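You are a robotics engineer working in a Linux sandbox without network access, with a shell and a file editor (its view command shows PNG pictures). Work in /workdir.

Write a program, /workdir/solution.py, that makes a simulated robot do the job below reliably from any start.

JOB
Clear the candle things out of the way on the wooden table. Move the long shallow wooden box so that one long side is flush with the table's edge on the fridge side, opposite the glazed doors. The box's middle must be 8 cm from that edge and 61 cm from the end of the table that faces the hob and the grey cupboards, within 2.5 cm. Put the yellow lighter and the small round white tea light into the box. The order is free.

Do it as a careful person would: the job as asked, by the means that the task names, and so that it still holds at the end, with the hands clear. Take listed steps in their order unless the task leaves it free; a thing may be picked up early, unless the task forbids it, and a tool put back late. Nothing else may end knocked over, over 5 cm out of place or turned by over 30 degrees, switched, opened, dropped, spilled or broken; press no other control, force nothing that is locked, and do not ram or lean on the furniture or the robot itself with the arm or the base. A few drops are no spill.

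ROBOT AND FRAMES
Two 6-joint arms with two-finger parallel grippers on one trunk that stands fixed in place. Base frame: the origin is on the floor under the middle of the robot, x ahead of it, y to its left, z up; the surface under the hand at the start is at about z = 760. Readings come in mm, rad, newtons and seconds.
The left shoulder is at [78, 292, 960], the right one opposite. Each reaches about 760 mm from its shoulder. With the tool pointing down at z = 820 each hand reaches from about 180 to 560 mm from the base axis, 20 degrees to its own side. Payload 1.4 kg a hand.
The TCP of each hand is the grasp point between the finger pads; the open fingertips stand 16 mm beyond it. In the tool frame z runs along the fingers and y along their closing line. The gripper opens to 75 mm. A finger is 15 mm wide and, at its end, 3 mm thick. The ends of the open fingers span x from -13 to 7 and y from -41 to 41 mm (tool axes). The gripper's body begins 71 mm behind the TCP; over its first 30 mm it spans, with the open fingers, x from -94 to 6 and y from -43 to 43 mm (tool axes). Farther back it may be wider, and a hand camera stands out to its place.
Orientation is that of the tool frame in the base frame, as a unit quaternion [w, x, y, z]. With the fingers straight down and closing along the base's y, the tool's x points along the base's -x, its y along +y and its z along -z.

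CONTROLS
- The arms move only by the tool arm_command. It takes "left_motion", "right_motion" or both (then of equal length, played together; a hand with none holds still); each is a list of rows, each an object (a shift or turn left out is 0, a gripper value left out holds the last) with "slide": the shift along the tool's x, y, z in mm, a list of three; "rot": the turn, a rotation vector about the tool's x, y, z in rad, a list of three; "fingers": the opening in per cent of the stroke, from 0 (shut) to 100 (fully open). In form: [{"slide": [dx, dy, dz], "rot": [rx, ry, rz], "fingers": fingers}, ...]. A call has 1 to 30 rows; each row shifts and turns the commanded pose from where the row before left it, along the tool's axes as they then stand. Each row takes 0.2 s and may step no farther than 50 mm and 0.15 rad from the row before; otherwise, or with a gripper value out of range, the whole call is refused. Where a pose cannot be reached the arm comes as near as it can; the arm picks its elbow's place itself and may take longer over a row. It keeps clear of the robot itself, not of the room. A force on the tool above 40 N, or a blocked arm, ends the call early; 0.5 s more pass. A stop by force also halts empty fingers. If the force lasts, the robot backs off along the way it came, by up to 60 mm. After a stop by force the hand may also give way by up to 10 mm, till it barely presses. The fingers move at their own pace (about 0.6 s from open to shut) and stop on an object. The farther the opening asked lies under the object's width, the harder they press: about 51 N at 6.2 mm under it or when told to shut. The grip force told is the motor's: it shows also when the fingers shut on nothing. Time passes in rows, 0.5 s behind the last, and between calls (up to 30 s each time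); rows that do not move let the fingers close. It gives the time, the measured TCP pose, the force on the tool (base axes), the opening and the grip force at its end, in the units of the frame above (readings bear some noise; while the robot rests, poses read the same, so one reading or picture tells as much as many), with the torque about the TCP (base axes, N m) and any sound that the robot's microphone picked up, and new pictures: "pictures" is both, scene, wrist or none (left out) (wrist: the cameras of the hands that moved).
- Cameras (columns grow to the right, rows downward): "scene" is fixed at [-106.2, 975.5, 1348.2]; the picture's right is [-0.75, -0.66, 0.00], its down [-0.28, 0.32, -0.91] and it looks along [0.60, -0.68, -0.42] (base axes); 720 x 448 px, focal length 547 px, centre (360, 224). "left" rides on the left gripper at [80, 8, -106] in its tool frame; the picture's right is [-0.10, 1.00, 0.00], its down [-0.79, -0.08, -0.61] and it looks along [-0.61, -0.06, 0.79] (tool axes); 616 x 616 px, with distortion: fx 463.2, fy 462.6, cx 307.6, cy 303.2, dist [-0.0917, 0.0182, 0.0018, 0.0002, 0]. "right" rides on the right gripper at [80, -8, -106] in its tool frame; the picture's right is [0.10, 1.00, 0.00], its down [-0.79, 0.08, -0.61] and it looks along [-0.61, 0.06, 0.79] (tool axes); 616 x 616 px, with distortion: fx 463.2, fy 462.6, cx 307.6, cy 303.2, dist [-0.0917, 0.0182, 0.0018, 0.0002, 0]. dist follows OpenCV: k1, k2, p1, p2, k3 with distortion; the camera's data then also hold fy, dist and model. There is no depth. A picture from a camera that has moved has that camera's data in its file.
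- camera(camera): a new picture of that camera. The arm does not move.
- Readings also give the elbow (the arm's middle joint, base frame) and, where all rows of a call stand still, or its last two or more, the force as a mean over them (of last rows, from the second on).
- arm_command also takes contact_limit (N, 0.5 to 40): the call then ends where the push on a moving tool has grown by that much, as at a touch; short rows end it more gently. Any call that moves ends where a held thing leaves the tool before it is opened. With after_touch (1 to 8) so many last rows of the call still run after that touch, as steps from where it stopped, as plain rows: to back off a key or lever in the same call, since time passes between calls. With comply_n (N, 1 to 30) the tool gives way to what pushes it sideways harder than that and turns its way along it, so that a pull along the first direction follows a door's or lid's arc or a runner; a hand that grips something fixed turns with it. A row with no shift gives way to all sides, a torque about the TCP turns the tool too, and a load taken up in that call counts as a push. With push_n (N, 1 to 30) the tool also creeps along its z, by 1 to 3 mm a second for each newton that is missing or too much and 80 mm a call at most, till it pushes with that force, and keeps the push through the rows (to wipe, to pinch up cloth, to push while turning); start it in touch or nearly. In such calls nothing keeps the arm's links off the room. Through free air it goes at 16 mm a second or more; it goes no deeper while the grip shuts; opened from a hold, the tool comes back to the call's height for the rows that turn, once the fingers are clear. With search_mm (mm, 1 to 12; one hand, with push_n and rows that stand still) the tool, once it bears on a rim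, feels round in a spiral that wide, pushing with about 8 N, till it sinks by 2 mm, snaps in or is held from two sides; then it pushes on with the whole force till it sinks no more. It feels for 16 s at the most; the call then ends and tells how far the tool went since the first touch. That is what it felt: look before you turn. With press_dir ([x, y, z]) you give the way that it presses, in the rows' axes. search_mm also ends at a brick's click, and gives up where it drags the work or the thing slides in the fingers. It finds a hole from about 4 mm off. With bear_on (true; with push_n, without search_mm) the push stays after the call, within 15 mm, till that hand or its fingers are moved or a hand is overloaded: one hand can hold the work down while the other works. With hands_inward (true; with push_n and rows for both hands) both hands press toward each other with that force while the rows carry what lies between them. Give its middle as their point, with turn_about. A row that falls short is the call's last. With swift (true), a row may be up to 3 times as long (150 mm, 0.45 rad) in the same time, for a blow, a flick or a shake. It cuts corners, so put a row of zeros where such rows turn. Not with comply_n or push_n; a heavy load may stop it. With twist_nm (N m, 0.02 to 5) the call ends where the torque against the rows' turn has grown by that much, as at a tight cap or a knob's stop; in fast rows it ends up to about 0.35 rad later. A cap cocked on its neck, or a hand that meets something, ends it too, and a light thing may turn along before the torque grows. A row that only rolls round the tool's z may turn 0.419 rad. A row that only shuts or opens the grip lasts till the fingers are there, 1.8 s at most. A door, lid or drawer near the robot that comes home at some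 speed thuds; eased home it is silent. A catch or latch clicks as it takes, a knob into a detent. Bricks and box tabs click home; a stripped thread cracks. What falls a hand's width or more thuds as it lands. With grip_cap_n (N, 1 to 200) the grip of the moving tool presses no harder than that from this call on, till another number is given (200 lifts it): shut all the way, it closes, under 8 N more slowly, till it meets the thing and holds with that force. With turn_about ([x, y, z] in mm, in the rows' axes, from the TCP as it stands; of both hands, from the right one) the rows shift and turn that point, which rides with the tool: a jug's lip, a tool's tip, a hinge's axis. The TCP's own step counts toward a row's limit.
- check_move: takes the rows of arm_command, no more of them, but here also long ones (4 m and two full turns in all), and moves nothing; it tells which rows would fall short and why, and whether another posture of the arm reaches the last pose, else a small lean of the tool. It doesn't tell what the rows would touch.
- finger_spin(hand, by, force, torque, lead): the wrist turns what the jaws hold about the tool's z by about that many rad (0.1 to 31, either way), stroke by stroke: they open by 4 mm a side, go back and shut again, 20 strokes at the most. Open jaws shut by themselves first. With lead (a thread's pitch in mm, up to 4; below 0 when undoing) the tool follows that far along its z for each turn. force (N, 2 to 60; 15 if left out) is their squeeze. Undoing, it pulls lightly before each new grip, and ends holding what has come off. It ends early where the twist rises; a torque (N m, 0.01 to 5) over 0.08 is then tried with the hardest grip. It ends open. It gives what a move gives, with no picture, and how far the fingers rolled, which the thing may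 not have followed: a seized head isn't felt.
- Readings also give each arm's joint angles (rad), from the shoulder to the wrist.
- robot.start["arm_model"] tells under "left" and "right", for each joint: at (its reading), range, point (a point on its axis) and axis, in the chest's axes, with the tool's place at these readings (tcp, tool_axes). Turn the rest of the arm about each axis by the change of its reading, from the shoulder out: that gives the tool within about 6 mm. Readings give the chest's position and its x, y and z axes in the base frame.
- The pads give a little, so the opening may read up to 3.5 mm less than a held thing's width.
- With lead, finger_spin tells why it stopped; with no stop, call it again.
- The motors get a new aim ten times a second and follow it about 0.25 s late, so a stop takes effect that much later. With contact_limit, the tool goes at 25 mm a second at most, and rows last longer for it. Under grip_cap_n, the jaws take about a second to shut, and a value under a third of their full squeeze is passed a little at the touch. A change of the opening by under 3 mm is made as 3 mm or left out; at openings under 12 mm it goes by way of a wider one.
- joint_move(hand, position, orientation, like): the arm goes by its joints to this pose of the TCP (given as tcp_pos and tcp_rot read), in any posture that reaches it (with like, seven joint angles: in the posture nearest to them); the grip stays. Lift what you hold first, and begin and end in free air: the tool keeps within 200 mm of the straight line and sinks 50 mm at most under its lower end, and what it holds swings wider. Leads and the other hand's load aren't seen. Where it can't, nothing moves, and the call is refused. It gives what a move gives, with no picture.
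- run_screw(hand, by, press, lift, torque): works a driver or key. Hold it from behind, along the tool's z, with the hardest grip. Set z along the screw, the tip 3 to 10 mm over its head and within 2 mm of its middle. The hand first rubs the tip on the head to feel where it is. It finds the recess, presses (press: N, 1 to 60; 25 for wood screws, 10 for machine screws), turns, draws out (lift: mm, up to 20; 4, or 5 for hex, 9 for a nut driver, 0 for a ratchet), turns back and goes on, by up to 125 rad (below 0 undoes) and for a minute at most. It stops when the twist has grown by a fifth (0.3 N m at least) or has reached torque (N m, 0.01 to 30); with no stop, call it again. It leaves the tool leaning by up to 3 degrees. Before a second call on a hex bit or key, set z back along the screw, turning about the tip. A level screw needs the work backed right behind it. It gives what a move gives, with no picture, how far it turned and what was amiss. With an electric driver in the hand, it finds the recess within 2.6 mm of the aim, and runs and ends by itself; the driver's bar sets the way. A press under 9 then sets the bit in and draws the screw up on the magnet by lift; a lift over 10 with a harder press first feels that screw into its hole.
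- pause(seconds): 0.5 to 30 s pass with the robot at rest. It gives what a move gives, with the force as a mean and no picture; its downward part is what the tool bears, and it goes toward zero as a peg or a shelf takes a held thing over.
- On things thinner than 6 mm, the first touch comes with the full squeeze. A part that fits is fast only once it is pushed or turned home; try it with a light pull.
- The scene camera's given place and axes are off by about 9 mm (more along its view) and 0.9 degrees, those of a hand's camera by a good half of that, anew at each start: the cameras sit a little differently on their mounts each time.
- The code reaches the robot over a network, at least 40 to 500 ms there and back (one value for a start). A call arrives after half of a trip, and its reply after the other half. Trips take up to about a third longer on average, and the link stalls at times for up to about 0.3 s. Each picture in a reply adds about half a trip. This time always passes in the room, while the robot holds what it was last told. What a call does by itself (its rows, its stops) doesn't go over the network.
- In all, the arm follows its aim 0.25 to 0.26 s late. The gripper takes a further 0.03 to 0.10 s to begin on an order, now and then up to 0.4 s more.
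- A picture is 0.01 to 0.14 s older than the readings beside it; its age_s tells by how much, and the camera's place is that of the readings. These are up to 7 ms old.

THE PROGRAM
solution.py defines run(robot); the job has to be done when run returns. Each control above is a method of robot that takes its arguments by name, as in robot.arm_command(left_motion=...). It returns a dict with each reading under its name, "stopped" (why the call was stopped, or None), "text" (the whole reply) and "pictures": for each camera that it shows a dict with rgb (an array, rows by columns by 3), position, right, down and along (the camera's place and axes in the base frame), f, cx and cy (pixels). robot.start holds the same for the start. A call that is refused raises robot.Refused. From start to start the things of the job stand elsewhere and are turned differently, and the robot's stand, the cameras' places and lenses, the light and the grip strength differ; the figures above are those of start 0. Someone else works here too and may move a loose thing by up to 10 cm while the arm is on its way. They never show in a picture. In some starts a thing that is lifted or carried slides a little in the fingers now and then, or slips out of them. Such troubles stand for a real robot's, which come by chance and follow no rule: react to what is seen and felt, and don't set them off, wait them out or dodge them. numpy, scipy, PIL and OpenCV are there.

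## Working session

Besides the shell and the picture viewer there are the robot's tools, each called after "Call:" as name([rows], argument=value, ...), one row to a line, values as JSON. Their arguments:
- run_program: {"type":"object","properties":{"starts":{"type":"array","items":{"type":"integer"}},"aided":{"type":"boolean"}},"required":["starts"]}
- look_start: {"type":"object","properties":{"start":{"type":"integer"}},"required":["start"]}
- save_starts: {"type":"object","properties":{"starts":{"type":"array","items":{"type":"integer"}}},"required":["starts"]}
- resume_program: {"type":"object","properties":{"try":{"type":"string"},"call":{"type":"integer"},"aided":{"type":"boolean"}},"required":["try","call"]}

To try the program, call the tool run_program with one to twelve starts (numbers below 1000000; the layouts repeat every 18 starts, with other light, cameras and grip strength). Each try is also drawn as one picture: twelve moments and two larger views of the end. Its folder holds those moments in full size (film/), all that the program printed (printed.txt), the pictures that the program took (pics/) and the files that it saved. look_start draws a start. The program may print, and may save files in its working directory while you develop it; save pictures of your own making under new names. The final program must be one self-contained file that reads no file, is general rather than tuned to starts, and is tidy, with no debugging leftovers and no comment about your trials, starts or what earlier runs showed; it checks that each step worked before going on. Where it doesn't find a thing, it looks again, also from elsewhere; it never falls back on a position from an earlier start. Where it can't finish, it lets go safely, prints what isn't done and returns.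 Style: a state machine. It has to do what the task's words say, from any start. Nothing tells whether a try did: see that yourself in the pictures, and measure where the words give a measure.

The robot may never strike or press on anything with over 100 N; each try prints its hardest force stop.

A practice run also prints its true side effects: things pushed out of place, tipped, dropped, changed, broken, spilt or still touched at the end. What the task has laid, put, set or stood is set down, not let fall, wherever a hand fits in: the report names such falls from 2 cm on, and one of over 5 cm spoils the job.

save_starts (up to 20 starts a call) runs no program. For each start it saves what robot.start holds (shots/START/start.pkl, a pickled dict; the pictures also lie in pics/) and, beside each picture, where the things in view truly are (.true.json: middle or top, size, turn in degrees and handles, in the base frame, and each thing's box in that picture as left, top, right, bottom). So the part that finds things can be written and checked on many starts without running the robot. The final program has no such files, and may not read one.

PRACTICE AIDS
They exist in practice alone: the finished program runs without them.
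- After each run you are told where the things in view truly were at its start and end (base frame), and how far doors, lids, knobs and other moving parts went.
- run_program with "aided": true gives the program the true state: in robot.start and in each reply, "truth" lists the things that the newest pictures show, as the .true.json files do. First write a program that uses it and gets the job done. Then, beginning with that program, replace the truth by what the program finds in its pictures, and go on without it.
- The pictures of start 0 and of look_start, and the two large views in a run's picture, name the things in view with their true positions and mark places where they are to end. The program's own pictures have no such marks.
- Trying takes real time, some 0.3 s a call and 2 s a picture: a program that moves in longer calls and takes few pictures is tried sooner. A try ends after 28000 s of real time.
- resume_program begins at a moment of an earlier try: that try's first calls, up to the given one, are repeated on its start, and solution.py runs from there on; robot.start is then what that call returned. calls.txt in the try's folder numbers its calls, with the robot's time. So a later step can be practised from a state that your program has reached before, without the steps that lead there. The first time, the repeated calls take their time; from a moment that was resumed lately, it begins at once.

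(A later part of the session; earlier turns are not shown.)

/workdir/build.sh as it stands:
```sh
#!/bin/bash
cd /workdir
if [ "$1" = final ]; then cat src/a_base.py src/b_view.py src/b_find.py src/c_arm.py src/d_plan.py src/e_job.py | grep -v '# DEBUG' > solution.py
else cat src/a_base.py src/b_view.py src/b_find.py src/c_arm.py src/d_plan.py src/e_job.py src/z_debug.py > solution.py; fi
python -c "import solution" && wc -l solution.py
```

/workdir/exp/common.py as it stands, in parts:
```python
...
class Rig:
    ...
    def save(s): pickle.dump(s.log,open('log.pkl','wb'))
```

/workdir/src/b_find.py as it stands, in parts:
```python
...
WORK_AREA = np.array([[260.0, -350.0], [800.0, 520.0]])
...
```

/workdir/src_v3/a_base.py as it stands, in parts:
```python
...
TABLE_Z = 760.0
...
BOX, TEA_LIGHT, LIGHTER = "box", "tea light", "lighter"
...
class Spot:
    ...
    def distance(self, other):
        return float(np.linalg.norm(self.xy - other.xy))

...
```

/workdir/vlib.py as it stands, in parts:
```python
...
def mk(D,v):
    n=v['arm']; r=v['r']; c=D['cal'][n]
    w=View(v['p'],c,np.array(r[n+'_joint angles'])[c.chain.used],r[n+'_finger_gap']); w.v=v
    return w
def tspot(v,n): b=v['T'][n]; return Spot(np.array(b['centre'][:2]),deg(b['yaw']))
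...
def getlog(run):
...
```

Call:
run_program(starts=[198,199,200,201,202,203,204,205,206,207,208,209], aided=true)

```text
start 198: the program ran to its end; ended at 206 s after 162 calls; force stops 0; side effects: none; picture: runs/028_start198/film.png
truly, at the start (base frame, mm): seed box middle [401.0, 207.0, 775.0], turned 0.0 degrees; drop-leaf table top [650.0, 330.0, 760.0], turned 0.0 degrees; lighter middle [564.0, -135.0, 769.0], turned 42.0 degrees; tea light middle [575.0, 22.0, 767.0], turned -84.0 degrees; glass table mat middle [600.0, -123.0, 762.0], turned 0.0 degrees; carved coconut bowl middle [662.0, -52.0, 823.0], turned 0.0 degrees
truly, at the end (base frame, mm): seed box middle [332.0, 56.0, 775.0], turned -90.0 degrees; drop-leaf table top [650.0, 330.0, 760.0], turned 0.0 degrees; lighter middle [323.0, -17.0, 772.0], turned 47.0 degrees; tea light middle [335.0, 109.0, 774.0], turned -92.0 degrees
truly, parts that move: table leaf turns from 0 (shut) to 90 (open) degrees: -0 at the start, -0 to -0 on the way, -0 at the end
Done: the box is in its place with both things in it
{'box': 1, 'tea light': 1, 'aims': 1, 'lighter': 1} goal [334.9  50.6] box [336.1  51.8]

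start 199: the program ran to its end; ended at 189 s after 158 calls; force stops 0; side effects: none; picture: runs/028_start199/film.png
truly, at the start (base frame, mm): seed box middle [438.0, 183.0, 775.0], turned 0.0 degrees; drop-leaf table top [650.0, 330.0, 760.0], turned 0.0 degrees; lighter middle [564.0, -135.0, 769.0], turned 42.0 degrees; tea light middle [566.0, 49.0, 767.0], turned 177.0 degrees; glass table mat middle [600.0, -123.0, 762.0], turned 0.0 degrees; carved coconut bowl middle [662.0, -52.0, 823.0], turned 0.0 degrees
truly, at the end (base frame, mm): seed box middle [334.0, 55.0, 775.0], turned -91.0 degrees; drop-leaf table top [650.0, 330.0, 760.0], turned 0.0 degrees; lighter middle [327.0, -15.0, 772.0], turned 48.0 degrees; tea light middle [333.0, 108.0, 774.0], turned 170.0 degrees; glass table mat middle [600.0, -123.0, 762.0], turned 0.0 degrees
truly, parts that move: table leaf turns from 0 (shut) to 90 (open) degrees: -0 at the start, -0 to -0 on the way, -0 at the end
Done: the box is in its place with both things in it
{'box': 1, 'tea light': 1, 'aims': 1, 'lighter': 1} goal [330.7  53.7] box [332.  51.]

start 200: the program ran to its end; ended at 173 s after 150 calls; force stops 0; side effects: none; picture: runs/028_start200/film.png
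truly, at the start (base frame, mm): seed box middle [377.0, 168.0, 775.0], turned 0.0 degrees; drop-leaf table top [650.0, 330.0, 760.0], turned 0.0 degrees; lighter middle [564.0, -135.0, 769.0], turned 42.0 degrees; tea light middle [585.0, 59.0, 767.0], turned -115.0 degrees; glass table mat middle [600.0, -123.0, 762.0], turned 0.0 degrees; carved coconut bowl middle [662.0, -52.0, 823.0], turned 0.0 degrees; jade plant middle [690.0, -175.0, 854.0], turned 0.0 degrees
truly, at the end (base frame, mm): seed box middle [332.0, 54.0, 775.0], turned -90.0 degrees; drop-leaf table top [650.0, 330.0, 760.0], turned 0.0 degrees; lighter middle [324.0, -17.0, 772.0], turned 47.0 degrees; tea light middle [332.0, 111.0, 774.0], turned -126.0 degrees
truly, parts that move: table leaf turns from 0 (shut) to 90 (open) degrees: -0 at the start, -0 to -0 on the way, -0 at the end
Done: the box is in its place with both things in it
{'box': 1, 'tea light': 1, 'aims': 1, 'lighter': 1} goal [334.1  50.3] box [334.8  51.5]

start 201: the program ran to its end; ended at 228 s after 182 calls; force stops 0; side effects: none; picture: runs/028_start201/film.png
truly, at the start (base frame, mm): seed box middle [433.0, 127.0, 775.0], turned 0.0 degrees; drop-leaf table top [650.0, 280.0, 760.0], turned 0.0 degrees; lighter middle [564.0, -185.0, 769.0], turned 42.0 degrees; tea light middle [502.0, -17.0, 767.0], turned -174.0 degrees; glass table mat middle [600.0, -173.0, 762.0], turned 0.0 degrees
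truly, at the end (base frame, mm): seed box middle [329.0, -2.0, 775.0], turned 90.0 degrees; drop-leaf table top [650.0, 280.0, 760.0], turned 0.0 degrees; lighter middle [344.0, 29.0, 772.0], turned 91.0 degrees; tea light middle [338.0, -67.0, 774.0], turned -166.0 degrees; glass table mat middle [600.0, -173.0, 762.0], turned 0.0 degrees
truly, parts that move: table leaf turns from 0 (shut) to 90 (open) degrees: -0 at the start, -0 to -0 on the way, -0 at the end
Done: the box is in its place with both things in it
{'box': 2, 'tea light': 1, 'aims': 1, 'lighter': 1} goal [339.3  -7. ] box [340.6  -9. ]

start 202: the program ran to its end; ended at 262 s after 183 calls; force stops 0; side effects: none; picture: runs/028_start202/film.png
truly, at the start (base frame, mm): seed box middle [518.0, 260.0, 775.0], turned 0.0 degrees; drop-leaf table top [650.0, 330.0, 760.0], turned 0.0 degrees; lighter middle [564.0, -135.0, 769.0], turned 42.0 degrees; tea light middle [608.0, 100.0, 767.0], turned -126.0 degrees; glass table mat middle [600.0, -123.0, 762.0], turned 0.0 degrees; carved coconut bowl middle [662.0, -52.0, 823.0], turned 0.0 degrees
truly, at the end (base frame, mm): seed box middle [332.0, 50.0, 775.0], turned -91.0 degrees; drop-leaf table top [650.0, 330.0, 760.0], turned 0.0 degrees; lighter middle [325.0, -19.0, 772.0], turned 47.0 degrees; tea light middle [334.0, 108.0, 774.0], turned -141.0 degrees; glass table mat middle [600.0, -123.0, 762.0], turned 0.0 degrees
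truly, parts that move: table leaf turns from 0 (shut) to 90 (open) degrees: -0 at the start, -0 to -0 on the way, -0 at the end
Done: the box is in its place with both things in it
{'box': 2, 'tea light': 1, 'aims': 1, 'lighter': 1} goal [334.7  49.4] box [337.1  47.7]

start 203: the program ran to its end; ended at 191 s after 160 calls; force stops 0; side effects: none; picture: runs/028_start203/film.png
truly, at the start (base frame, mm): seed box middle [485.0, 237.0, 775.0], turned 0.0 degrees; drop-leaf table top [650.0, 280.0, 760.0], turned 0.0 degrees; lighter middle [564.0, -185.0, 769.0], turned 42.0 degrees; tea light middle [558.0, 47.0, 767.0], turned 77.0 degrees; glass table mat middle [600.0, -173.0, 762.0], turned 0.0 degrees; carved coconut bowl middle [662.0, -102.0, 823.0], turned 0.0 degrees
truly, at the end (base frame, mm): seed box middle [332.0, 8.0, 775.0], turned -91.0 degrees; drop-leaf table top [650.0, 280.0, 760.0], turned 0.0 degrees; lighter middle [325.0, -63.0, 772.0], turned 42.0 degrees; tea light middle [337.0, 62.0, 774.0], turned 62.0 degrees; glass table mat middle [600.0, -173.0, 762.0], turned 0.0 degrees
truly, parts that move: table leaf turns from 0 (shut) to 90 (open) degrees: -0 at the start, -0 to -0 on the way, -0 at the end
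PICK: the lighter is no longer where it was
Done: the box is in its place with both things in it
{'box': 1, 'tea light': 1, 'aims': 1, 'lighter': 2, 'troubles': 1} goal [335.    2.1] box [335.5   5.6]

start 204: the program ran to its end; ended at 212 s after 165 calls; force stops 0; side effects: none; picture: runs/028_start204/film.png
truly, at the start (base frame, mm): seed box middle [364.0, 188.0, 775.0], turned 0.0 degrees; drop-leaf table top [650.0, 280.0, 760.0], turned 0.0 degrees; lighter middle [564.0, -185.0, 769.0], turned 42.0 degrees; tea light middle [506.0, -15.0, 767.0], turned -78.0 degrees; glass table mat middle [600.0, -173.0, 762.0], turned 0.0 degrees; carved coconut bowl middle [662.0, -102.0, 823.0], turned 0.0 degrees; jade plant middle [690.0, -225.0, 854.0], turned 0.0 degrees
truly, at the end (base frame, mm): seed box middle [329.0, 8.0, 775.0], turned -90.0 degrees; drop-leaf table top [650.0, 280.0, 760.0], turned 0.0 degrees; lighter middle [344.0, 41.0, 772.0], turned 71.0 degrees; tea light middle [328.0, -56.0, 774.0], turned -68.0 degrees; glass table mat middle [600.0, -173.0, 762.0], turned 0.0 degrees
truly, parts that move: table leaf turns from 0 (shut) to 90 (open) degrees: -0 at the start, -0 to -0 on the way, -0 at the end
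GRASP_BOX: the box is no longer where it was
Done: the box is in its place with both things in it
{'box': 2, 'troubles': 1, 'tea light': 1, 'aims': 1, 'lighter': 1} goal [331.8   2.6] box [327.5   2.6]

start 205: the program ran to its end; ended at 210 s after 144 calls; force stops 0; side effects: none; picture: runs/028_start205/film.png
truly, at the start (base frame, mm): seed box middle [476.0, 323.0, 775.0], turned 0.0 degrees; drop-leaf table top [650.0, 330.0, 760.0], turned 0.0 degrees; lighter middle [564.0, -135.0, 769.0], turned 42.0 degrees; tea light middle [594.0, 97.0, 767.0], turned -117.0 degrees; glass table mat middle [600.0, -123.0, 762.0], turned 0.0 degrees; carved coconut bowl middle [662.0, -52.0, 823.0], turned 0.0 degrees
truly, at the end (base frame, mm): seed box middle [330.0, 54.0, 775.0], turned -91.0 degrees; drop-leaf table top [650.0, 330.0, 760.0], turned 0.0 degrees; lighter middle [320.0, -20.0, 772.0], turned 48.0 degrees; tea light middle [326.0, 110.0, 774.0], turned -136.0 degrees; glass table mat middle [600.0, -123.0, 762.0], turned 0.0 degrees
truly, parts that move: table leaf turns from 0 (shut) to 90 (open) degrees: -0 at the start, -0 to -0 on the way, -0 at the end
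Done: the box is in its place with both things in it
{'box': 1, 'tea light': 1, 'aims': 1, 'lighter': 1} goal [332.1  52.4] box [329.8  49.8]

start 206: the program ran to its end; ended at 187 s after 152 calls; force stops 0; side effects: none; picture: runs/028_start206/film.png
truly, at the start (base frame, mm): seed box middle [443.0, 184.0, 775.0], turned 0.0 degrees; drop-leaf table top [650.0, 330.0, 760.0], turned 0.0 degrees; lighter middle [564.0, -135.0, 769.0], turned 42.0 degrees; tea light middle [505.0, 27.0, 767.0], turned -15.0 degrees; glass table mat middle [600.0, -123.0, 762.0], turned 0.0 degrees; carved coconut bowl middle [662.0, -52.0, 823.0], turned 0.0 degrees; jade plant middle [690.0, -175.0, 854.0], turned 0.0 degrees
truly, at the end (base frame, mm): seed box middle [332.0, 55.0, 775.0], turned -90.0 degrees; drop-leaf table top [650.0, 330.0, 760.0], turned 0.0 degrees; lighter middle [326.0, -18.0, 772.0], turned 47.0 degrees; tea light middle [334.0, 112.0, 774.0], turned -18.0 degrees; glass table mat middle [600.0, -123.0, 762.0], turned 0.0 degrees
truly, parts that move: table leaf turns from 0 (shut) to 90 (open) degrees: -0 at the start, -0 to -0 on the way, -0 at the end
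Done: the box is in its place with both things in it
{'box': 1, 'tea light': 1, 'aims': 1, 'lighter': 1} goal [335.5  49.1] box [336.8  54. ]

start 207: the program ran to its end; ended at 212 s after 162 calls; force stops 0; side effects: none; picture: runs/028_start207/film.png
truly, at the start (base frame, mm): seed box middle [377.0, 175.0, 775.0], turned 0.0 degrees; drop-leaf table top [650.0, 330.0, 760.0], turned 0.0 degrees; lighter middle [564.0, -135.0, 769.0], turned 42.0 degrees; tea light middle [608.0, 70.0, 767.0], turned -165.0 degrees; glass table mat middle [600.0, -123.0, 762.0], turned 0.0 degrees; carved coconut bowl middle [662.0, -52.0, 823.0], turned 0.0 degrees
truly, at the end (base frame, mm): seed box middle [331.0, 53.0, 775.0], turned -90.0 degrees; drop-leaf table top [650.0, 330.0, 760.0], turned 0.0 degrees; lighter middle [319.0, -22.0, 772.0], turned 48.0 degrees; tea light middle [327.0, 110.0, 774.0], turned -175.0 degrees; glass table mat middle [600.0, -123.0, 762.0], turned 0.0 degrees
truly, parts that move: table leaf turns from 0 (shut) to 90 (open) degrees: -0 at the start, -0 to -0 on the way, -0 at the end
PICK: the tea light is no longer where it was
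Done: the box is in its place with both things in it
{'box': 1, 'tea light': 2, 'troubles': 1, 'aims': 1, 'lighter': 1} goal [332.3  52. ] box [331.3  49.6]

start 208: the program ran to its end; ended at 243 s after 163 calls; force stops 0; side effects: none; picture: runs/028_start208/film.png
truly, at the start (base frame, mm): seed box middle [507.0, 326.0, 775.0], turned 0.0 degrees; drop-leaf table top [650.0, 380.0, 760.0], turned 0.0 degrees; lighter middle [564.0, -85.0, 769.0], turned 42.0 degrees; tea light middle [534.0, 86.0, 767.0], turned 143.0 degrees; glass table mat middle [600.0, -73.0, 762.0], turned 0.0 degrees; carved coconut bowl middle [662.0, -2.0, 823.0], turned 0.0 degrees
truly, at the end (base frame, mm): seed box middle [333.0, 98.0, 775.0], turned 89.0 degrees; drop-leaf table top [650.0, 380.0, 760.0], turned 0.0 degrees; lighter middle [326.0, 24.0, 772.0], turned 50.0 degrees; tea light middle [338.0, 152.0, 774.0], turned 139.0 degrees; glass table mat middle [600.0, -73.0, 762.0], turned 0.0 degrees
truly, parts that move: table leaf turns from 0 (shut) to 90 (open) degrees: -0 at the start, -0 to -0 on the way, -0 at the end
PICK: the lighter is no longer where it was
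Done: the box is in its place with both things in it
{'box': 1, 'tea light': 1, 'aims': 1, 'lighter': 2, 'troubles': 1} goal [335.4  98.2] box [339.   94.7]

start 209: the program ran to its end; ended at 231 s after 175 calls; force stops 0; side effects: none; picture: runs/028_start209/film.png
truly, at the start (base frame, mm): seed box middle [479.0, 143.0, 775.0], turned 0.0 degrees; drop-leaf table top [650.0, 330.0, 760.0], turned 0.0 degrees; lighter middle [564.0, -135.0, 769.0], turned 42.0 degrees; tea light middle [577.0, 30.0, 767.0], turned 104.0 degrees; glass table mat middle [600.0, -123.0, 762.0], turned 0.0 degrees; carved coconut bowl middle [662.0, -52.0, 823.0], turned 0.0 degrees
truly, at the end (base frame, mm): seed box middle [334.0, 46.0, 775.0], turned -90.0 degrees; drop-leaf table top [650.0, 330.0, 760.0], turned 0.0 degrees; lighter middle [323.0, -22.0, 772.0], turned 47.0 degrees; tea light middle [333.0, 100.0, 774.0], turned 95.0 degrees; glass table mat middle [600.0, -123.0, 762.0], turned 0.0 degrees
truly, parts that move: table leaf turns from 0 (shut) to 90 (open) degrees: -0 at the start, -0 to -0 on the way, -0 at the end
PICK: the lighter is no longer where it was
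Done: the box is in its place with both things in it
{'box': 1, 'tea light': 1, 'aims': 1, 'lighter': 2, 'troubles': 1} goal [330.6  51.8] box [332.2  44.2]
```

```bash
cd /workdir && cat > t_ig.py <<'E'
from vlib import *
from multiprocessing import Pool
def one(run):
    D=getlog(run); out=[]
    for v in D['V']:
        if v['k']==0 or v['tag'] not in('look','survey'): continue
        w=mk(D,v)
        for name,match in((TEA_LIGHT,match_tea_light),(LIGHTER,match_lighter)):
            if name not in v['T']: continue
            t=tspot(v,name)
            for top in(False,True):
                s,sp=match(w,WORK_AREA,TABLE_Z+3,top)
                out.append((run,v['k'],v['tag'],name,top,s,sp and sp.distance(t),sp and sp.xy.round(),t.xy.round(),name in v['seen']))
                if s>0.75: break
    return out
if __name__=='__main__':
    runs=sorted(os.path.basename(os.path.dirname(f)) for f in glob.glob('runs/*/cal.pkl'))
    with Pool(2) as p: R=sum(p.map(one,[r for r in runs if r>='022'],1),[])
    for name in(TEA_LIGHT,LIGHTER):
        for top in(False,True):
            g=[r[5] for r in R if r[3]==name and r[4]==top and r[6] is not None and r[6]<25]; b=[r[5] for r in R if r[3]==name and r[4]==top and r[6] is not None and r[6]>=25]
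            print(name,top,'true',len(g),sum(s>.75 for s in g),'false',len(b),b and (100*np.percentile(b,[50,90,99,100])).round())
    for r in R:
        if r[6] is not None and r[6]>=25 and r[5]>0.62: print(*r[:5],round(r[5],2),*r[7:])
E
time OMP_NUM_THREADS=1 python3 t_ig.py
```

```text
tea light False true 513 473 false 341 [50. 55. 60. 78.]
tea light True true 50 14 false 330 [45. 60. 65. 66.]
lighter False true 660 569 false 28 [13. 17. 21. 21.]
lighter True true 131 16 false 73 [ 5. 22. 25. 25.]
022_start41 7 survey tea light True 0.64 [ 681. -152.] [558.  47.] True
022_start60 7 survey tea light True 0.64 [ 680. -156.] [506. -15.] True
023_start65 7 survey tea light True 0.62 [ 670. -232.] [577.  30.] True
023_start67 16 survey tea light True 0.65 [ 648. -308.] [629.  66.] True
025_start104 10 survey tea light False 0.74 [598. 176.] [615. 154.] True
025_start104 10 survey tea light True 0.63 [597. 178.] [615. 154.] True
026_start104 10 survey tea light False 0.78 [600. 176.] [615. 154.] True
026_start140 109 look tea light True 0.62 [ 706. -254.] [332. 155.] True
026_start176 124 look tea light True 0.66 [ 711. -259.] [329. 167.] True
027_start185 7 survey tea light True 0.62 [ 682. -154.] [558.  47.] True
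027_start186 7 survey tea light True 0.66 [ 681. -156.] [506. -15.] True
027_start187 261 look tea light True 0.66 [ 711. -307.] [336. 105.] True
027_start194 141 look tea light True 0.63 [ 706. -259.] [330. 156.] True
028_start200 16 survey tea light True 0.64 [ 640. -314.] [585.  59.] True
028_start203 7 survey tea light True 0.63 [ 682. -156.] [558.  47.] True
028_start204 7 survey tea light True 0.62 [ 687. -158.] [506. -15.] True
real	2m55.444s
user	5m15.131s
sys	0m21.017s
```

```bash
cd /workdir && cp solution.py sol_028_debug.py && ./build.sh final && cp solution.py final_b.py && md5sum solution.py && grep -nE 'DEBUG|truth|open\(|pickle|os\.' solution.py; diff final_a.py final_b.py
```

```text
1318 solution.py
2bca5de4f68e4e5cc16aef08f3210e73  solution.py
717:            hand=self.name, position=self.command.pos.tolist(),
416c416
< def rim_response(shade, seen, toward, step):
---
> def rim_response(shade, seen, toward, step, seam=5.0):
419a420
>     Dark lines no wider than seam are joints in the table, and are left out.
425a427
>     shade = ndimage.grey_closing(shade, size=(2 * int(seam / 2 / step) + 1, 1))
484c486
<         return self.matched.sum() >= max(1, 0.7 * self.seen.sum())
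---
>         return self.matched.sum() >= max(2, 0.7 * self.seen.sum())
487,489c489,496
<     def complete(self):
<         walls = np.add.reduceat(self.matched > 0, [0, 4, 8])
<         return self.agrees and (walls >= [2, 2, 1]).all() and walls.sum() >= 8
---
>     def confirms(self):
>         """Whether the box is plainly still here, along its length as well as across."""
>         return self.agrees and self.matched.sum() >= 4 and self.matched[8:].sum() >= max(2, 0.7 * self.seen[8:].sum())
> 
>     def shows(self, walls):
>         """Whether so many of the four walls match, over most of their length."""
>         pieces = np.add.reduceat(self.matched > 0, [0, 4, 8, 10])
>         return self.agrees and (pieces > 0).sum() >= walls and pieces.sum() >= walls + 5
503,504c510,512
<             response, valid = rim_response(rim_shade(tone), seen, -normal @ sight[:2], 1.0)
<             whole = valid[10:-10].all(axis=0)
---
>             slope = normal @ sight[:2] / sight[2]
>             response, valid = rim_response(rim_shade(tone), seen, slope, 1.0, np.clip(10 * abs(slope), 5.0, 13.0))
>             whole = valid[10:-10].all(axis=0) & (tone[len(offsets) // 2, :, 1] > -1.2)  # the other hand is black
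508c516
<             rows.append([*normal, -along, normal @ sight[:2] / sight[2]])
---
>             rows.append([*normal, -along, slope])
523,524c531,533
< def find_box(views, area=WORK_AREA):
<     fits = [fit for fit in (fit_box(views, spot) for spot in search_box(views, area)) if fit.complete]
---
> def find_box(views, area=WORK_AREA, walls=4):
>     """The box's spot, or None if fewer of its walls are to be seen."""
>     fits = [fit for fit in (fit_box(views, spot) for spot in search_box(views, area)) if fit.shows(walls)]
1052a1062
>         self.setbacks = 0  # troubles since the last step that worked
1066a1077
>                 self.setbacks += 1
1082c1093
<             layout.box = find_box(views[self.left])
---
>             layout.box = find_box(views[self.left], walls=4 if posts is SURVEY_POSTS else 3)
1094a1106,1107
>         first = max(0, self.setbacks - 1)  # in case that the usual look-out misleads
>         posts = np.roll(CHECK_POSTS + WATCH_POSTS[::-1], -first, axis=0)
1097c1110
<             for view in self.pictures(arm, CHECK_POSTS + WATCH_POSTS[::-1], self.goal.xy[1]):
---
>             for view in self.pictures(arm, posts, self.goal.xy[1]):
1099c1112
<                 layout.box = layout.box or find_box(views)
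---
>                 layout.box = layout.box or find_box(views, walls=4 if len(views) < 5 else 3)
1142c1155,1158
<         if self.box_elsewhere() is not None:
---
>         found = self.sight_box()
>         if found is None and self.setbacks == 0:
>             raise Trouble("the free hand cannot make out the box's ends")
>         if found is not None and abs(self.layout.box.local(found.xy)[0]) > 30:
1153a1170
>         self.setbacks = 0
1196,1197c1213,1214
<         found = self.box_elsewhere()
<         if found is None:
---
>         box, found = self.layout.box, self.sight_box()
>         if found is None or (found.distance(box) < 20 and abs(wrap(found.yaw - box.yaw, np.pi)) < deg(8)):
1210a1228
>         self.setbacks = 0
1262,1263c1280,1281
<     def box_elsewhere(self):
<         """The box's new place if the free hand sees that it has been moved, else None."""
---
>     def sight_box(self):
>         """The box as the free hand's pictures show it, or None."""
1269,1270c1287
<             clear = fit.agrees and fit.matched.sum() >= 4
<             found = fit.spot if clear else find_box(views, around(box.xy, 130.0))
---
>             found = fit.spot if fit.confirms else find_box(views, around(box.xy, 130.0), walls=3)
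1272,1273c1289
<                 moved = found.distance(box) > 20 or abs(wrap(found.yaw - box.yaw, np.pi)) > deg(8)
<                 return found if moved else None
---
>                 return found
```

Call:
run_program(starts=[300,301,302,303,304,305,306,307,308,309,310,311])

```text
start 300: the program ran to its end; ended at 211 s after 172 calls; force stops 0; side effects: none; picture: runs/029_start300/film.png
truly, at the start (base frame, mm): seed box middle [404.0, 297.0, 775.0], turned 0.0 degrees; drop-leaf table top [650.0, 380.0, 760.0], turned 0.0 degrees; lighter middle [564.0, -85.0, 769.0], turned 42.0 degrees; tea light middle [545.0, 84.0, 767.0], turned -116.0 degrees; glass table mat middle [600.0, -73.0, 762.0], turned 0.0 degrees; carved coconut bowl middle [662.0, -2.0, 823.0], turned 0.0 degrees; jade plant middle [690.0, -125.0, 854.0], turned 0.0 degrees
truly, at the end (base frame, mm): seed box middle [335.0, 95.0, 775.0], turned 89.0 degrees; drop-leaf table top [650.0, 380.0, 760.0], turned 0.0 degrees; lighter middle [331.0, 12.0, 772.0], turned 70.0 degrees; tea light middle [347.0, 143.0, 774.0], turned -89.0 degrees; glass table mat middle [600.0, -73.0, 762.0], turned 0.0 degrees
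truly, parts that move: table leaf turns from 0 (shut) to 90 (open) degrees: -0 at the start, -0 to -0 on the way, -0 at the end
PICK: the tea light is no longer where it was
Done: the box is in its place with both things in it

start 301: the program ran to its end; ended at 243 s after 204 calls; force stops 0; side effects: none; picture: runs/029_start301/film.png
truly, at the start (base frame, mm): seed box middle [407.0, 212.0, 775.0], turned 0.0 degrees; drop-leaf table top [650.0, 330.0, 760.0], turned 0.0 degrees; lighter middle [564.0, -135.0, 769.0], turned 42.0 degrees; tea light middle [629.0, 66.0, 767.0], turned 125.0 degrees; glass table mat middle [600.0, -123.0, 762.0], turned 0.0 degrees; carved coconut bowl middle [662.0, -52.0, 823.0], turned 0.0 degrees
truly, at the end (base frame, mm): seed box middle [331.0, 48.0, 775.0], turned 90.0 degrees; drop-leaf table top [650.0, 330.0, 760.0], turned 0.0 degrees; lighter middle [328.0, -27.0, 772.0], turned 46.0 degrees; tea light middle [344.0, 100.0, 774.0], turned 112.0 degrees
truly, parts that move: table leaf turns from 0 (shut) to 90 (open) degrees: -0 at the start, -0 to -0 on the way, -0 at the end
PICK: the lighter is no longer where it was
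Done: the box is in its place with both things in it

start 302: the program ran to its end; ended at 245 s after 185 calls; force stops 0; side effects: none; picture: runs/029_start302/film.png
truly, at the start (base frame, mm): seed box middle [391.0, 260.0, 775.0], turned 0.0 degrees; drop-leaf table top [650.0, 380.0, 760.0], turned 0.0 degrees; lighter middle [564.0, -85.0, 769.0], turned 42.0 degrees; tea light middle [615.0, 154.0, 767.0], turned -177.0 degrees; glass table mat middle [600.0, -73.0, 762.0], turned 0.0 degrees; carved coconut bowl middle [662.0, -2.0, 823.0], turned 0.0 degrees; jade plant middle [690.0, -125.0, 854.0], turned 0.0 degrees
truly, at the end (base frame, mm): seed box middle [329.0, 97.0, 775.0], turned 90.0 degrees; drop-leaf table top [650.0, 380.0, 760.0], turned 0.0 degrees; lighter middle [327.0, 28.0, 772.0], turned 51.0 degrees; tea light middle [340.0, 148.0, 774.0], turned 169.0 degrees; glass table mat middle [600.0, -73.0, 762.0], turned 0.0 degrees
truly, parts that move: table leaf turns from 0 (shut) to 90 (open) degrees: -0 at the start, -0 to -0 on the way, -0 at the end
Done: the box is in its place with both things in it

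start 303: the program ran to its end; ended at 275 s after 199 calls; force stops 0; side effects: none; picture: runs/029_start303/film.png
truly, at the start (base frame, mm): seed box middle [523.0, 121.0, 775.0], turned 0.0 degrees; drop-leaf table top [650.0, 280.0, 760.0], turned 0.0 degrees; lighter middle [564.0, -185.0, 769.0], turned 42.0 degrees; tea light middle [490.0, -22.0, 767.0], turned -29.0 degrees; glass table mat middle [600.0, -173.0, 762.0], turned 0.0 degrees; carved coconut bowl middle [662.0, -102.0, 823.0], turned 0.0 degrees; jade plant middle [690.0, -225.0, 854.0], turned 0.0 degrees
truly, at the end (base frame, mm): seed box middle [334.0, 11.0, 775.0], turned -90.0 degrees; drop-leaf table top [650.0, 280.0, 760.0], turned 0.0 degrees; lighter middle [330.0, 37.0, 772.0], turned 93.0 degrees; tea light middle [327.0, -51.0, 774.0], turned -20.0 degrees
truly, parts that move: table leaf turns from 0 (shut) to 90 (open) degrees: -0 at the start, -0 to -0 on the way, -0 at the end
GRASP_BOX: the box is no longer where it was
Done: the box is in its place with both things in it

start 304: the program ran to its end; ended at 220 s after 175 calls; force stops 0; side effects: none; picture: runs/029_start304/film.png
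truly, at the start (base frame, mm): seed box middle [477.0, 289.0, 775.0], turned 0.0 degrees; drop-leaf table top [650.0, 380.0, 760.0], turned 0.0 degrees; lighter middle [564.0, -85.0, 769.0], turned 42.0 degrees; tea light middle [573.0, 112.0, 767.0], turned -115.0 degrees; glass table mat middle [600.0, -73.0, 762.0], turned 0.0 degrees; carved coconut bowl middle [662.0, -2.0, 823.0], turned 0.0 degrees; jade plant middle [690.0, -125.0, 854.0], turned 0.0 degrees
truly, at the end (base frame, mm): seed box middle [332.0, 108.0, 775.0], turned 90.0 degrees; drop-leaf table top [650.0, 380.0, 760.0], turned 0.0 degrees; lighter middle [321.0, 29.0, 772.0], turned 52.0 degrees; tea light middle [331.0, 160.0, 774.0], turned -124.0 degrees; glass table mat middle [600.0, -73.0, 762.0], turned 0.0 degrees
truly, parts that move: table leaf turns from 0 (shut) to 90 (open) degrees: -0 at the start, -0 to -0 on the way, -0 at the end
GRASP_BOX: the fingers do not hold the box
Done: the box is in its place with both things in it

start 305: the program ran to its end; ended at 230 s after 165 calls; force stops 0; side effects: none; picture: runs/029_start305/film.png
truly, at the start (base frame, mm): seed box middle [509.0, 266.0, 775.0], turned 0.0 degrees; drop-leaf table top [650.0, 380.0, 760.0], turned 0.0 degrees; lighter middle [564.0, -85.0, 769.0], turned 42.0 degrees; tea light middle [646.0, 93.0, 767.0], turned -179.0 degrees; glass table mat middle [600.0, -73.0, 762.0], turned 0.0 degrees; carved coconut bowl middle [662.0, -2.0, 823.0], turned 0.0 degrees; jade plant middle [690.0, -125.0, 854.0], turned 0.0 degrees
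truly, at the end (base frame, mm): seed box middle [334.0, 100.0, 775.0], turned -90.0 degrees; drop-leaf table top [650.0, 380.0, 760.0], turned 0.0 degrees; lighter middle [323.0, 28.0, 772.0], turned 52.0 degrees; tea light middle [362.0, 152.0, 774.0], turned -165.0 degrees; glass table mat middle [600.0, -73.0, 762.0], turned 0.0 degrees
truly, parts that move: table leaf turns from 0 (shut) to 90 (open) degrees: -0 at the start, -0 to -0 on the way, -0 at the end
Done: the box is in its place with both things in it

start 306: the program ran to its end; ended at 194 s after 157 calls; force stops 0; side effects: none; picture: runs/029_start306/film.png
truly, at the start (base frame, mm): seed box middle [401.0, 207.0, 775.0], turned 0.0 degrees; drop-leaf table top [650.0, 330.0, 760.0], turned 0.0 degrees; lighter middle [564.0, -135.0, 769.0], turned 42.0 degrees; tea light middle [575.0, 22.0, 767.0], turned -84.0 degrees; glass table mat middle [600.0, -123.0, 762.0], turned 0.0 degrees; carved coconut bowl middle [662.0, -52.0, 823.0], turned 0.0 degrees; jade plant middle [690.0, -175.0, 854.0], turned 0.0 degrees
truly, at the end (base frame, mm): seed box middle [330.0, 49.0, 775.0], turned -90.0 degrees; drop-leaf table top [650.0, 330.0, 760.0], turned 0.0 degrees; lighter middle [321.0, -22.0, 772.0], turned 47.0 degrees; tea light middle [336.0, 98.0, 774.0], turned -93.0 degrees; glass table mat middle [600.0, -123.0, 762.0], turned 0.0 degrees
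truly, parts that move: table leaf turns from 0 (shut) to 90 (open) degrees: -0 at the start, -0 to -0 on the way, -0 at the end
Done: the box is in its place with both things in it

start 307: the program ran to its end; ended at 301 s after 207 calls; force stops 0; side effects: none; picture: runs/029_start307/film.png
truly, at the start (base frame, mm): seed box middle [438.0, 183.0, 775.0], turned 0.0 degrees; drop-leaf table top [650.0, 330.0, 760.0], turned 0.0 degrees; lighter middle [564.0, -135.0, 769.0], turned 42.0 degrees; tea light middle [566.0, 49.0, 767.0], turned 177.0 degrees; glass table mat middle [600.0, -123.0, 762.0], turned 0.0 degrees; carved coconut bowl middle [662.0, -52.0, 823.0], turned 0.0 degrees
truly, at the end (base frame, mm): seed box middle [330.0, 50.0, 775.0], turned -90.0 degrees; drop-leaf table top [650.0, 330.0, 760.0], turned 0.0 degrees; lighter middle [330.0, -21.0, 772.0], turned 47.0 degrees; tea light middle [337.0, 103.0, 774.0], turned 168.0 degrees; glass table mat middle [600.0, -123.0, 762.0], turned 0.0 degrees
truly, parts that move: table leaf turns from 0 (shut) to 90 (open) degrees: -0 at the start, -0 to -0 on the way, -0 at the end
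GRASP_BOX: the box has been shifted along its length
Done: the box is in its place with both things in it

start 308: the program ran to its end; ended at 206 s after 146 calls; force stops 0; side effects: none; picture: runs/029_start308/film.png
truly, at the start (base frame, mm): seed box middle [377.0, 168.0, 775.0], turned 0.0 degrees; drop-leaf table top [650.0, 330.0, 760.0], turned 0.0 degrees; lighter middle [564.0, -135.0, 769.0], turned 42.0 degrees; tea light middle [585.0, 59.0, 767.0], turned -115.0 degrees; glass table mat middle [600.0, -123.0, 762.0], turned 0.0 degrees
truly, at the end (base frame, mm): seed box middle [335.0, 57.0, 775.0], turned -90.0 degrees; drop-leaf table top [650.0, 330.0, 760.0], turned 0.0 degrees; lighter middle [326.0, -16.0, 772.0], turned 47.0 degrees; tea light middle [342.0, 109.0, 774.0], turned -126.0 degrees
truly, parts that move: table leaf turns from 0 (shut) to 90 (open) degrees: -0 at the start, -0 to -0 on the way, -0 at the end
Done: the box is in its place with both things in it

start 309: the program ran to its end; ended at 185 s after 147 calls; force stops 0; side effects: none; picture: runs/029_start309/film.png
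truly, at the start (base frame, mm): seed box middle [433.0, 127.0, 775.0], turned 0.0 degrees; drop-leaf table top [650.0, 280.0, 760.0], turned 0.0 degrees; lighter middle [564.0, -185.0, 769.0], turned 42.0 degrees; tea light middle [502.0, -17.0, 767.0], turned -174.0 degrees; glass table mat middle [600.0, -173.0, 762.0], turned 0.0 degrees; carved coconut bowl middle [662.0, -102.0, 823.0], turned 0.0 degrees; jade plant middle [690.0, -225.0, 854.0], turned 0.0 degrees
truly, at the end (base frame, mm): seed box middle [328.0, 2.0, 775.0], turned -91.0 degrees; drop-leaf table top [650.0, 280.0, 760.0], turned 0.0 degrees; lighter middle [350.0, 32.0, 772.0], turned 70.0 degrees; tea light middle [328.0, -65.0, 774.0], turned -165.0 degrees; glass table mat middle [600.0, -173.0, 762.0], turned 0.0 degrees
truly, parts that move: table leaf turns from 0 (shut) to 90 (open) degrees: -0 at the start, -0 to -0 on the way, -0 at the end
Done: the box is in its place with both things in it

start 310: the program ran to its end; ended at 274 s after 182 calls; force stops 0; side effects: none; picture: runs/029_start310/film.png
truly, at the start (base frame, mm): seed box middle [518.0, 260.0, 775.0], turned 0.0 degrees; drop-leaf table top [650.0, 330.0, 760.0], turned 0.0 degrees; lighter middle [564.0, -135.0, 769.0], turned 42.0 degrees; tea light middle [608.0, 100.0, 767.0], turned -126.0 degrees; glass table mat middle [600.0, -123.0, 762.0], turned 0.0 degrees; carved coconut bowl middle [662.0, -52.0, 823.0], turned 0.0 degrees
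truly, at the end (base frame, mm): seed box middle [332.0, 52.0, 775.0], turned -91.0 degrees; drop-leaf table top [650.0, 330.0, 760.0], turned 0.0 degrees; lighter middle [318.0, -19.0, 772.0], turned 47.0 degrees; tea light middle [332.0, 106.0, 774.0], turned -141.0 degrees
truly, parts that move: table leaf turns from 0 (shut) to 90 (open) degrees: -0 at the start, -0 to -0 on the way, -0 at the end
GRASP_BOX: the box has been shifted along its length
Done: the box is in its place with both things in it

start 311: the program ran to its end; ended at 267 s after 219 calls; force stops 0; side effects: none; picture: runs/029_start311/film.png
truly, at the start (base frame, mm): seed box middle [485.0, 237.0, 775.0], turned 0.0 degrees; drop-leaf table top [650.0, 280.0, 760.0], turned 0.0 degrees; lighter middle [564.0, -185.0, 769.0], turned 42.0 degrees; tea light middle [558.0, 47.0, 767.0], turned 77.0 degrees; glass table mat middle [600.0, -173.0, 762.0], turned 0.0 degrees; carved coconut bowl middle [662.0, -102.0, 823.0], turned 0.0 degrees; jade plant middle [690.0, -225.0, 854.0], turned 0.0 degrees
truly, at the end (base frame, mm): seed box middle [332.0, 10.0, 775.0], turned -91.0 degrees; drop-leaf table top [650.0, 280.0, 760.0], turned 0.0 degrees; lighter middle [326.0, -61.0, 772.0], turned 42.0 degrees; tea light middle [334.0, 65.0, 774.0], turned 58.0 degrees; glass table mat middle [600.0, -173.0, 762.0], turned 0.0 degrees
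truly, parts that move: table leaf turns from 0 (shut) to 90 (open) degrees: -0 at the start, -0 to -0 on the way, -0 at the end
Done: the box is in its place with both things in it
```

```bash
cd /workdir && ls runs/029_start307/pics/*.png runs/029_start310/pics/*.png | sed 's/.*start//' | tr '\n' ' ' | sed 's/\/pics//g; s/.png//g'; python3 - <<'E'
from PIL import Image, ImageDraw
import glob
W=310
im=Image.new('RGB',(W*5,W*2))
for r,s in enumerate((307,310)):
    fs=sorted(glob.glob(f'runs/029_start{s}/pics/*.png'))[3:]
    fs=[fs[2]]+fs[8:12]
    for i,f in enumerate(fs):
        t=Image.open(f).resize((W,W)); ImageDraw.Draw(t).text((3,3),f'{s} '+f.split('/')[-1],fill=(255,0,0)); im.paste(t,(i*W,r*W))
im.save('x.png')
E
```

```text
307/000_left 307/000_right 307/000_scene 307/003_right 307/006_right 307/008_right 307/012_left 307/014_left 307/017_left 307/019_left 307/022_left 307/026_left 307/030_left 307/044_right 307/047_right 307/057_left 307/059_left 307/063_left 307/067_left 307/081_right 307/121_left 307/124_left 307/127_left 307/131_left 307/145_right 307/157_left 307/159_left 307/163_left 307/165_left 307/185_right 307/201_left 307/204_right 307/208_right 307/227_left 307/243_left 310/000_left 310/000_right 310/000_scene 310/003_right 310/006_right 310/008_right 310/012_left 310/014_left 310/017_left 310/019_left 310/022_left 310/027_left 310/031_left 310/046_right 310/048_right 310/051_right 310/060_left 310/062_left 310/065_left 310/069_left 310/075_left 310/092_right 310/121_left 310/124_left 310/128_left 310/130_left 310/153_right 310/169_left 310/172_right 310/176_right 310/200_left 310/215_left 
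```

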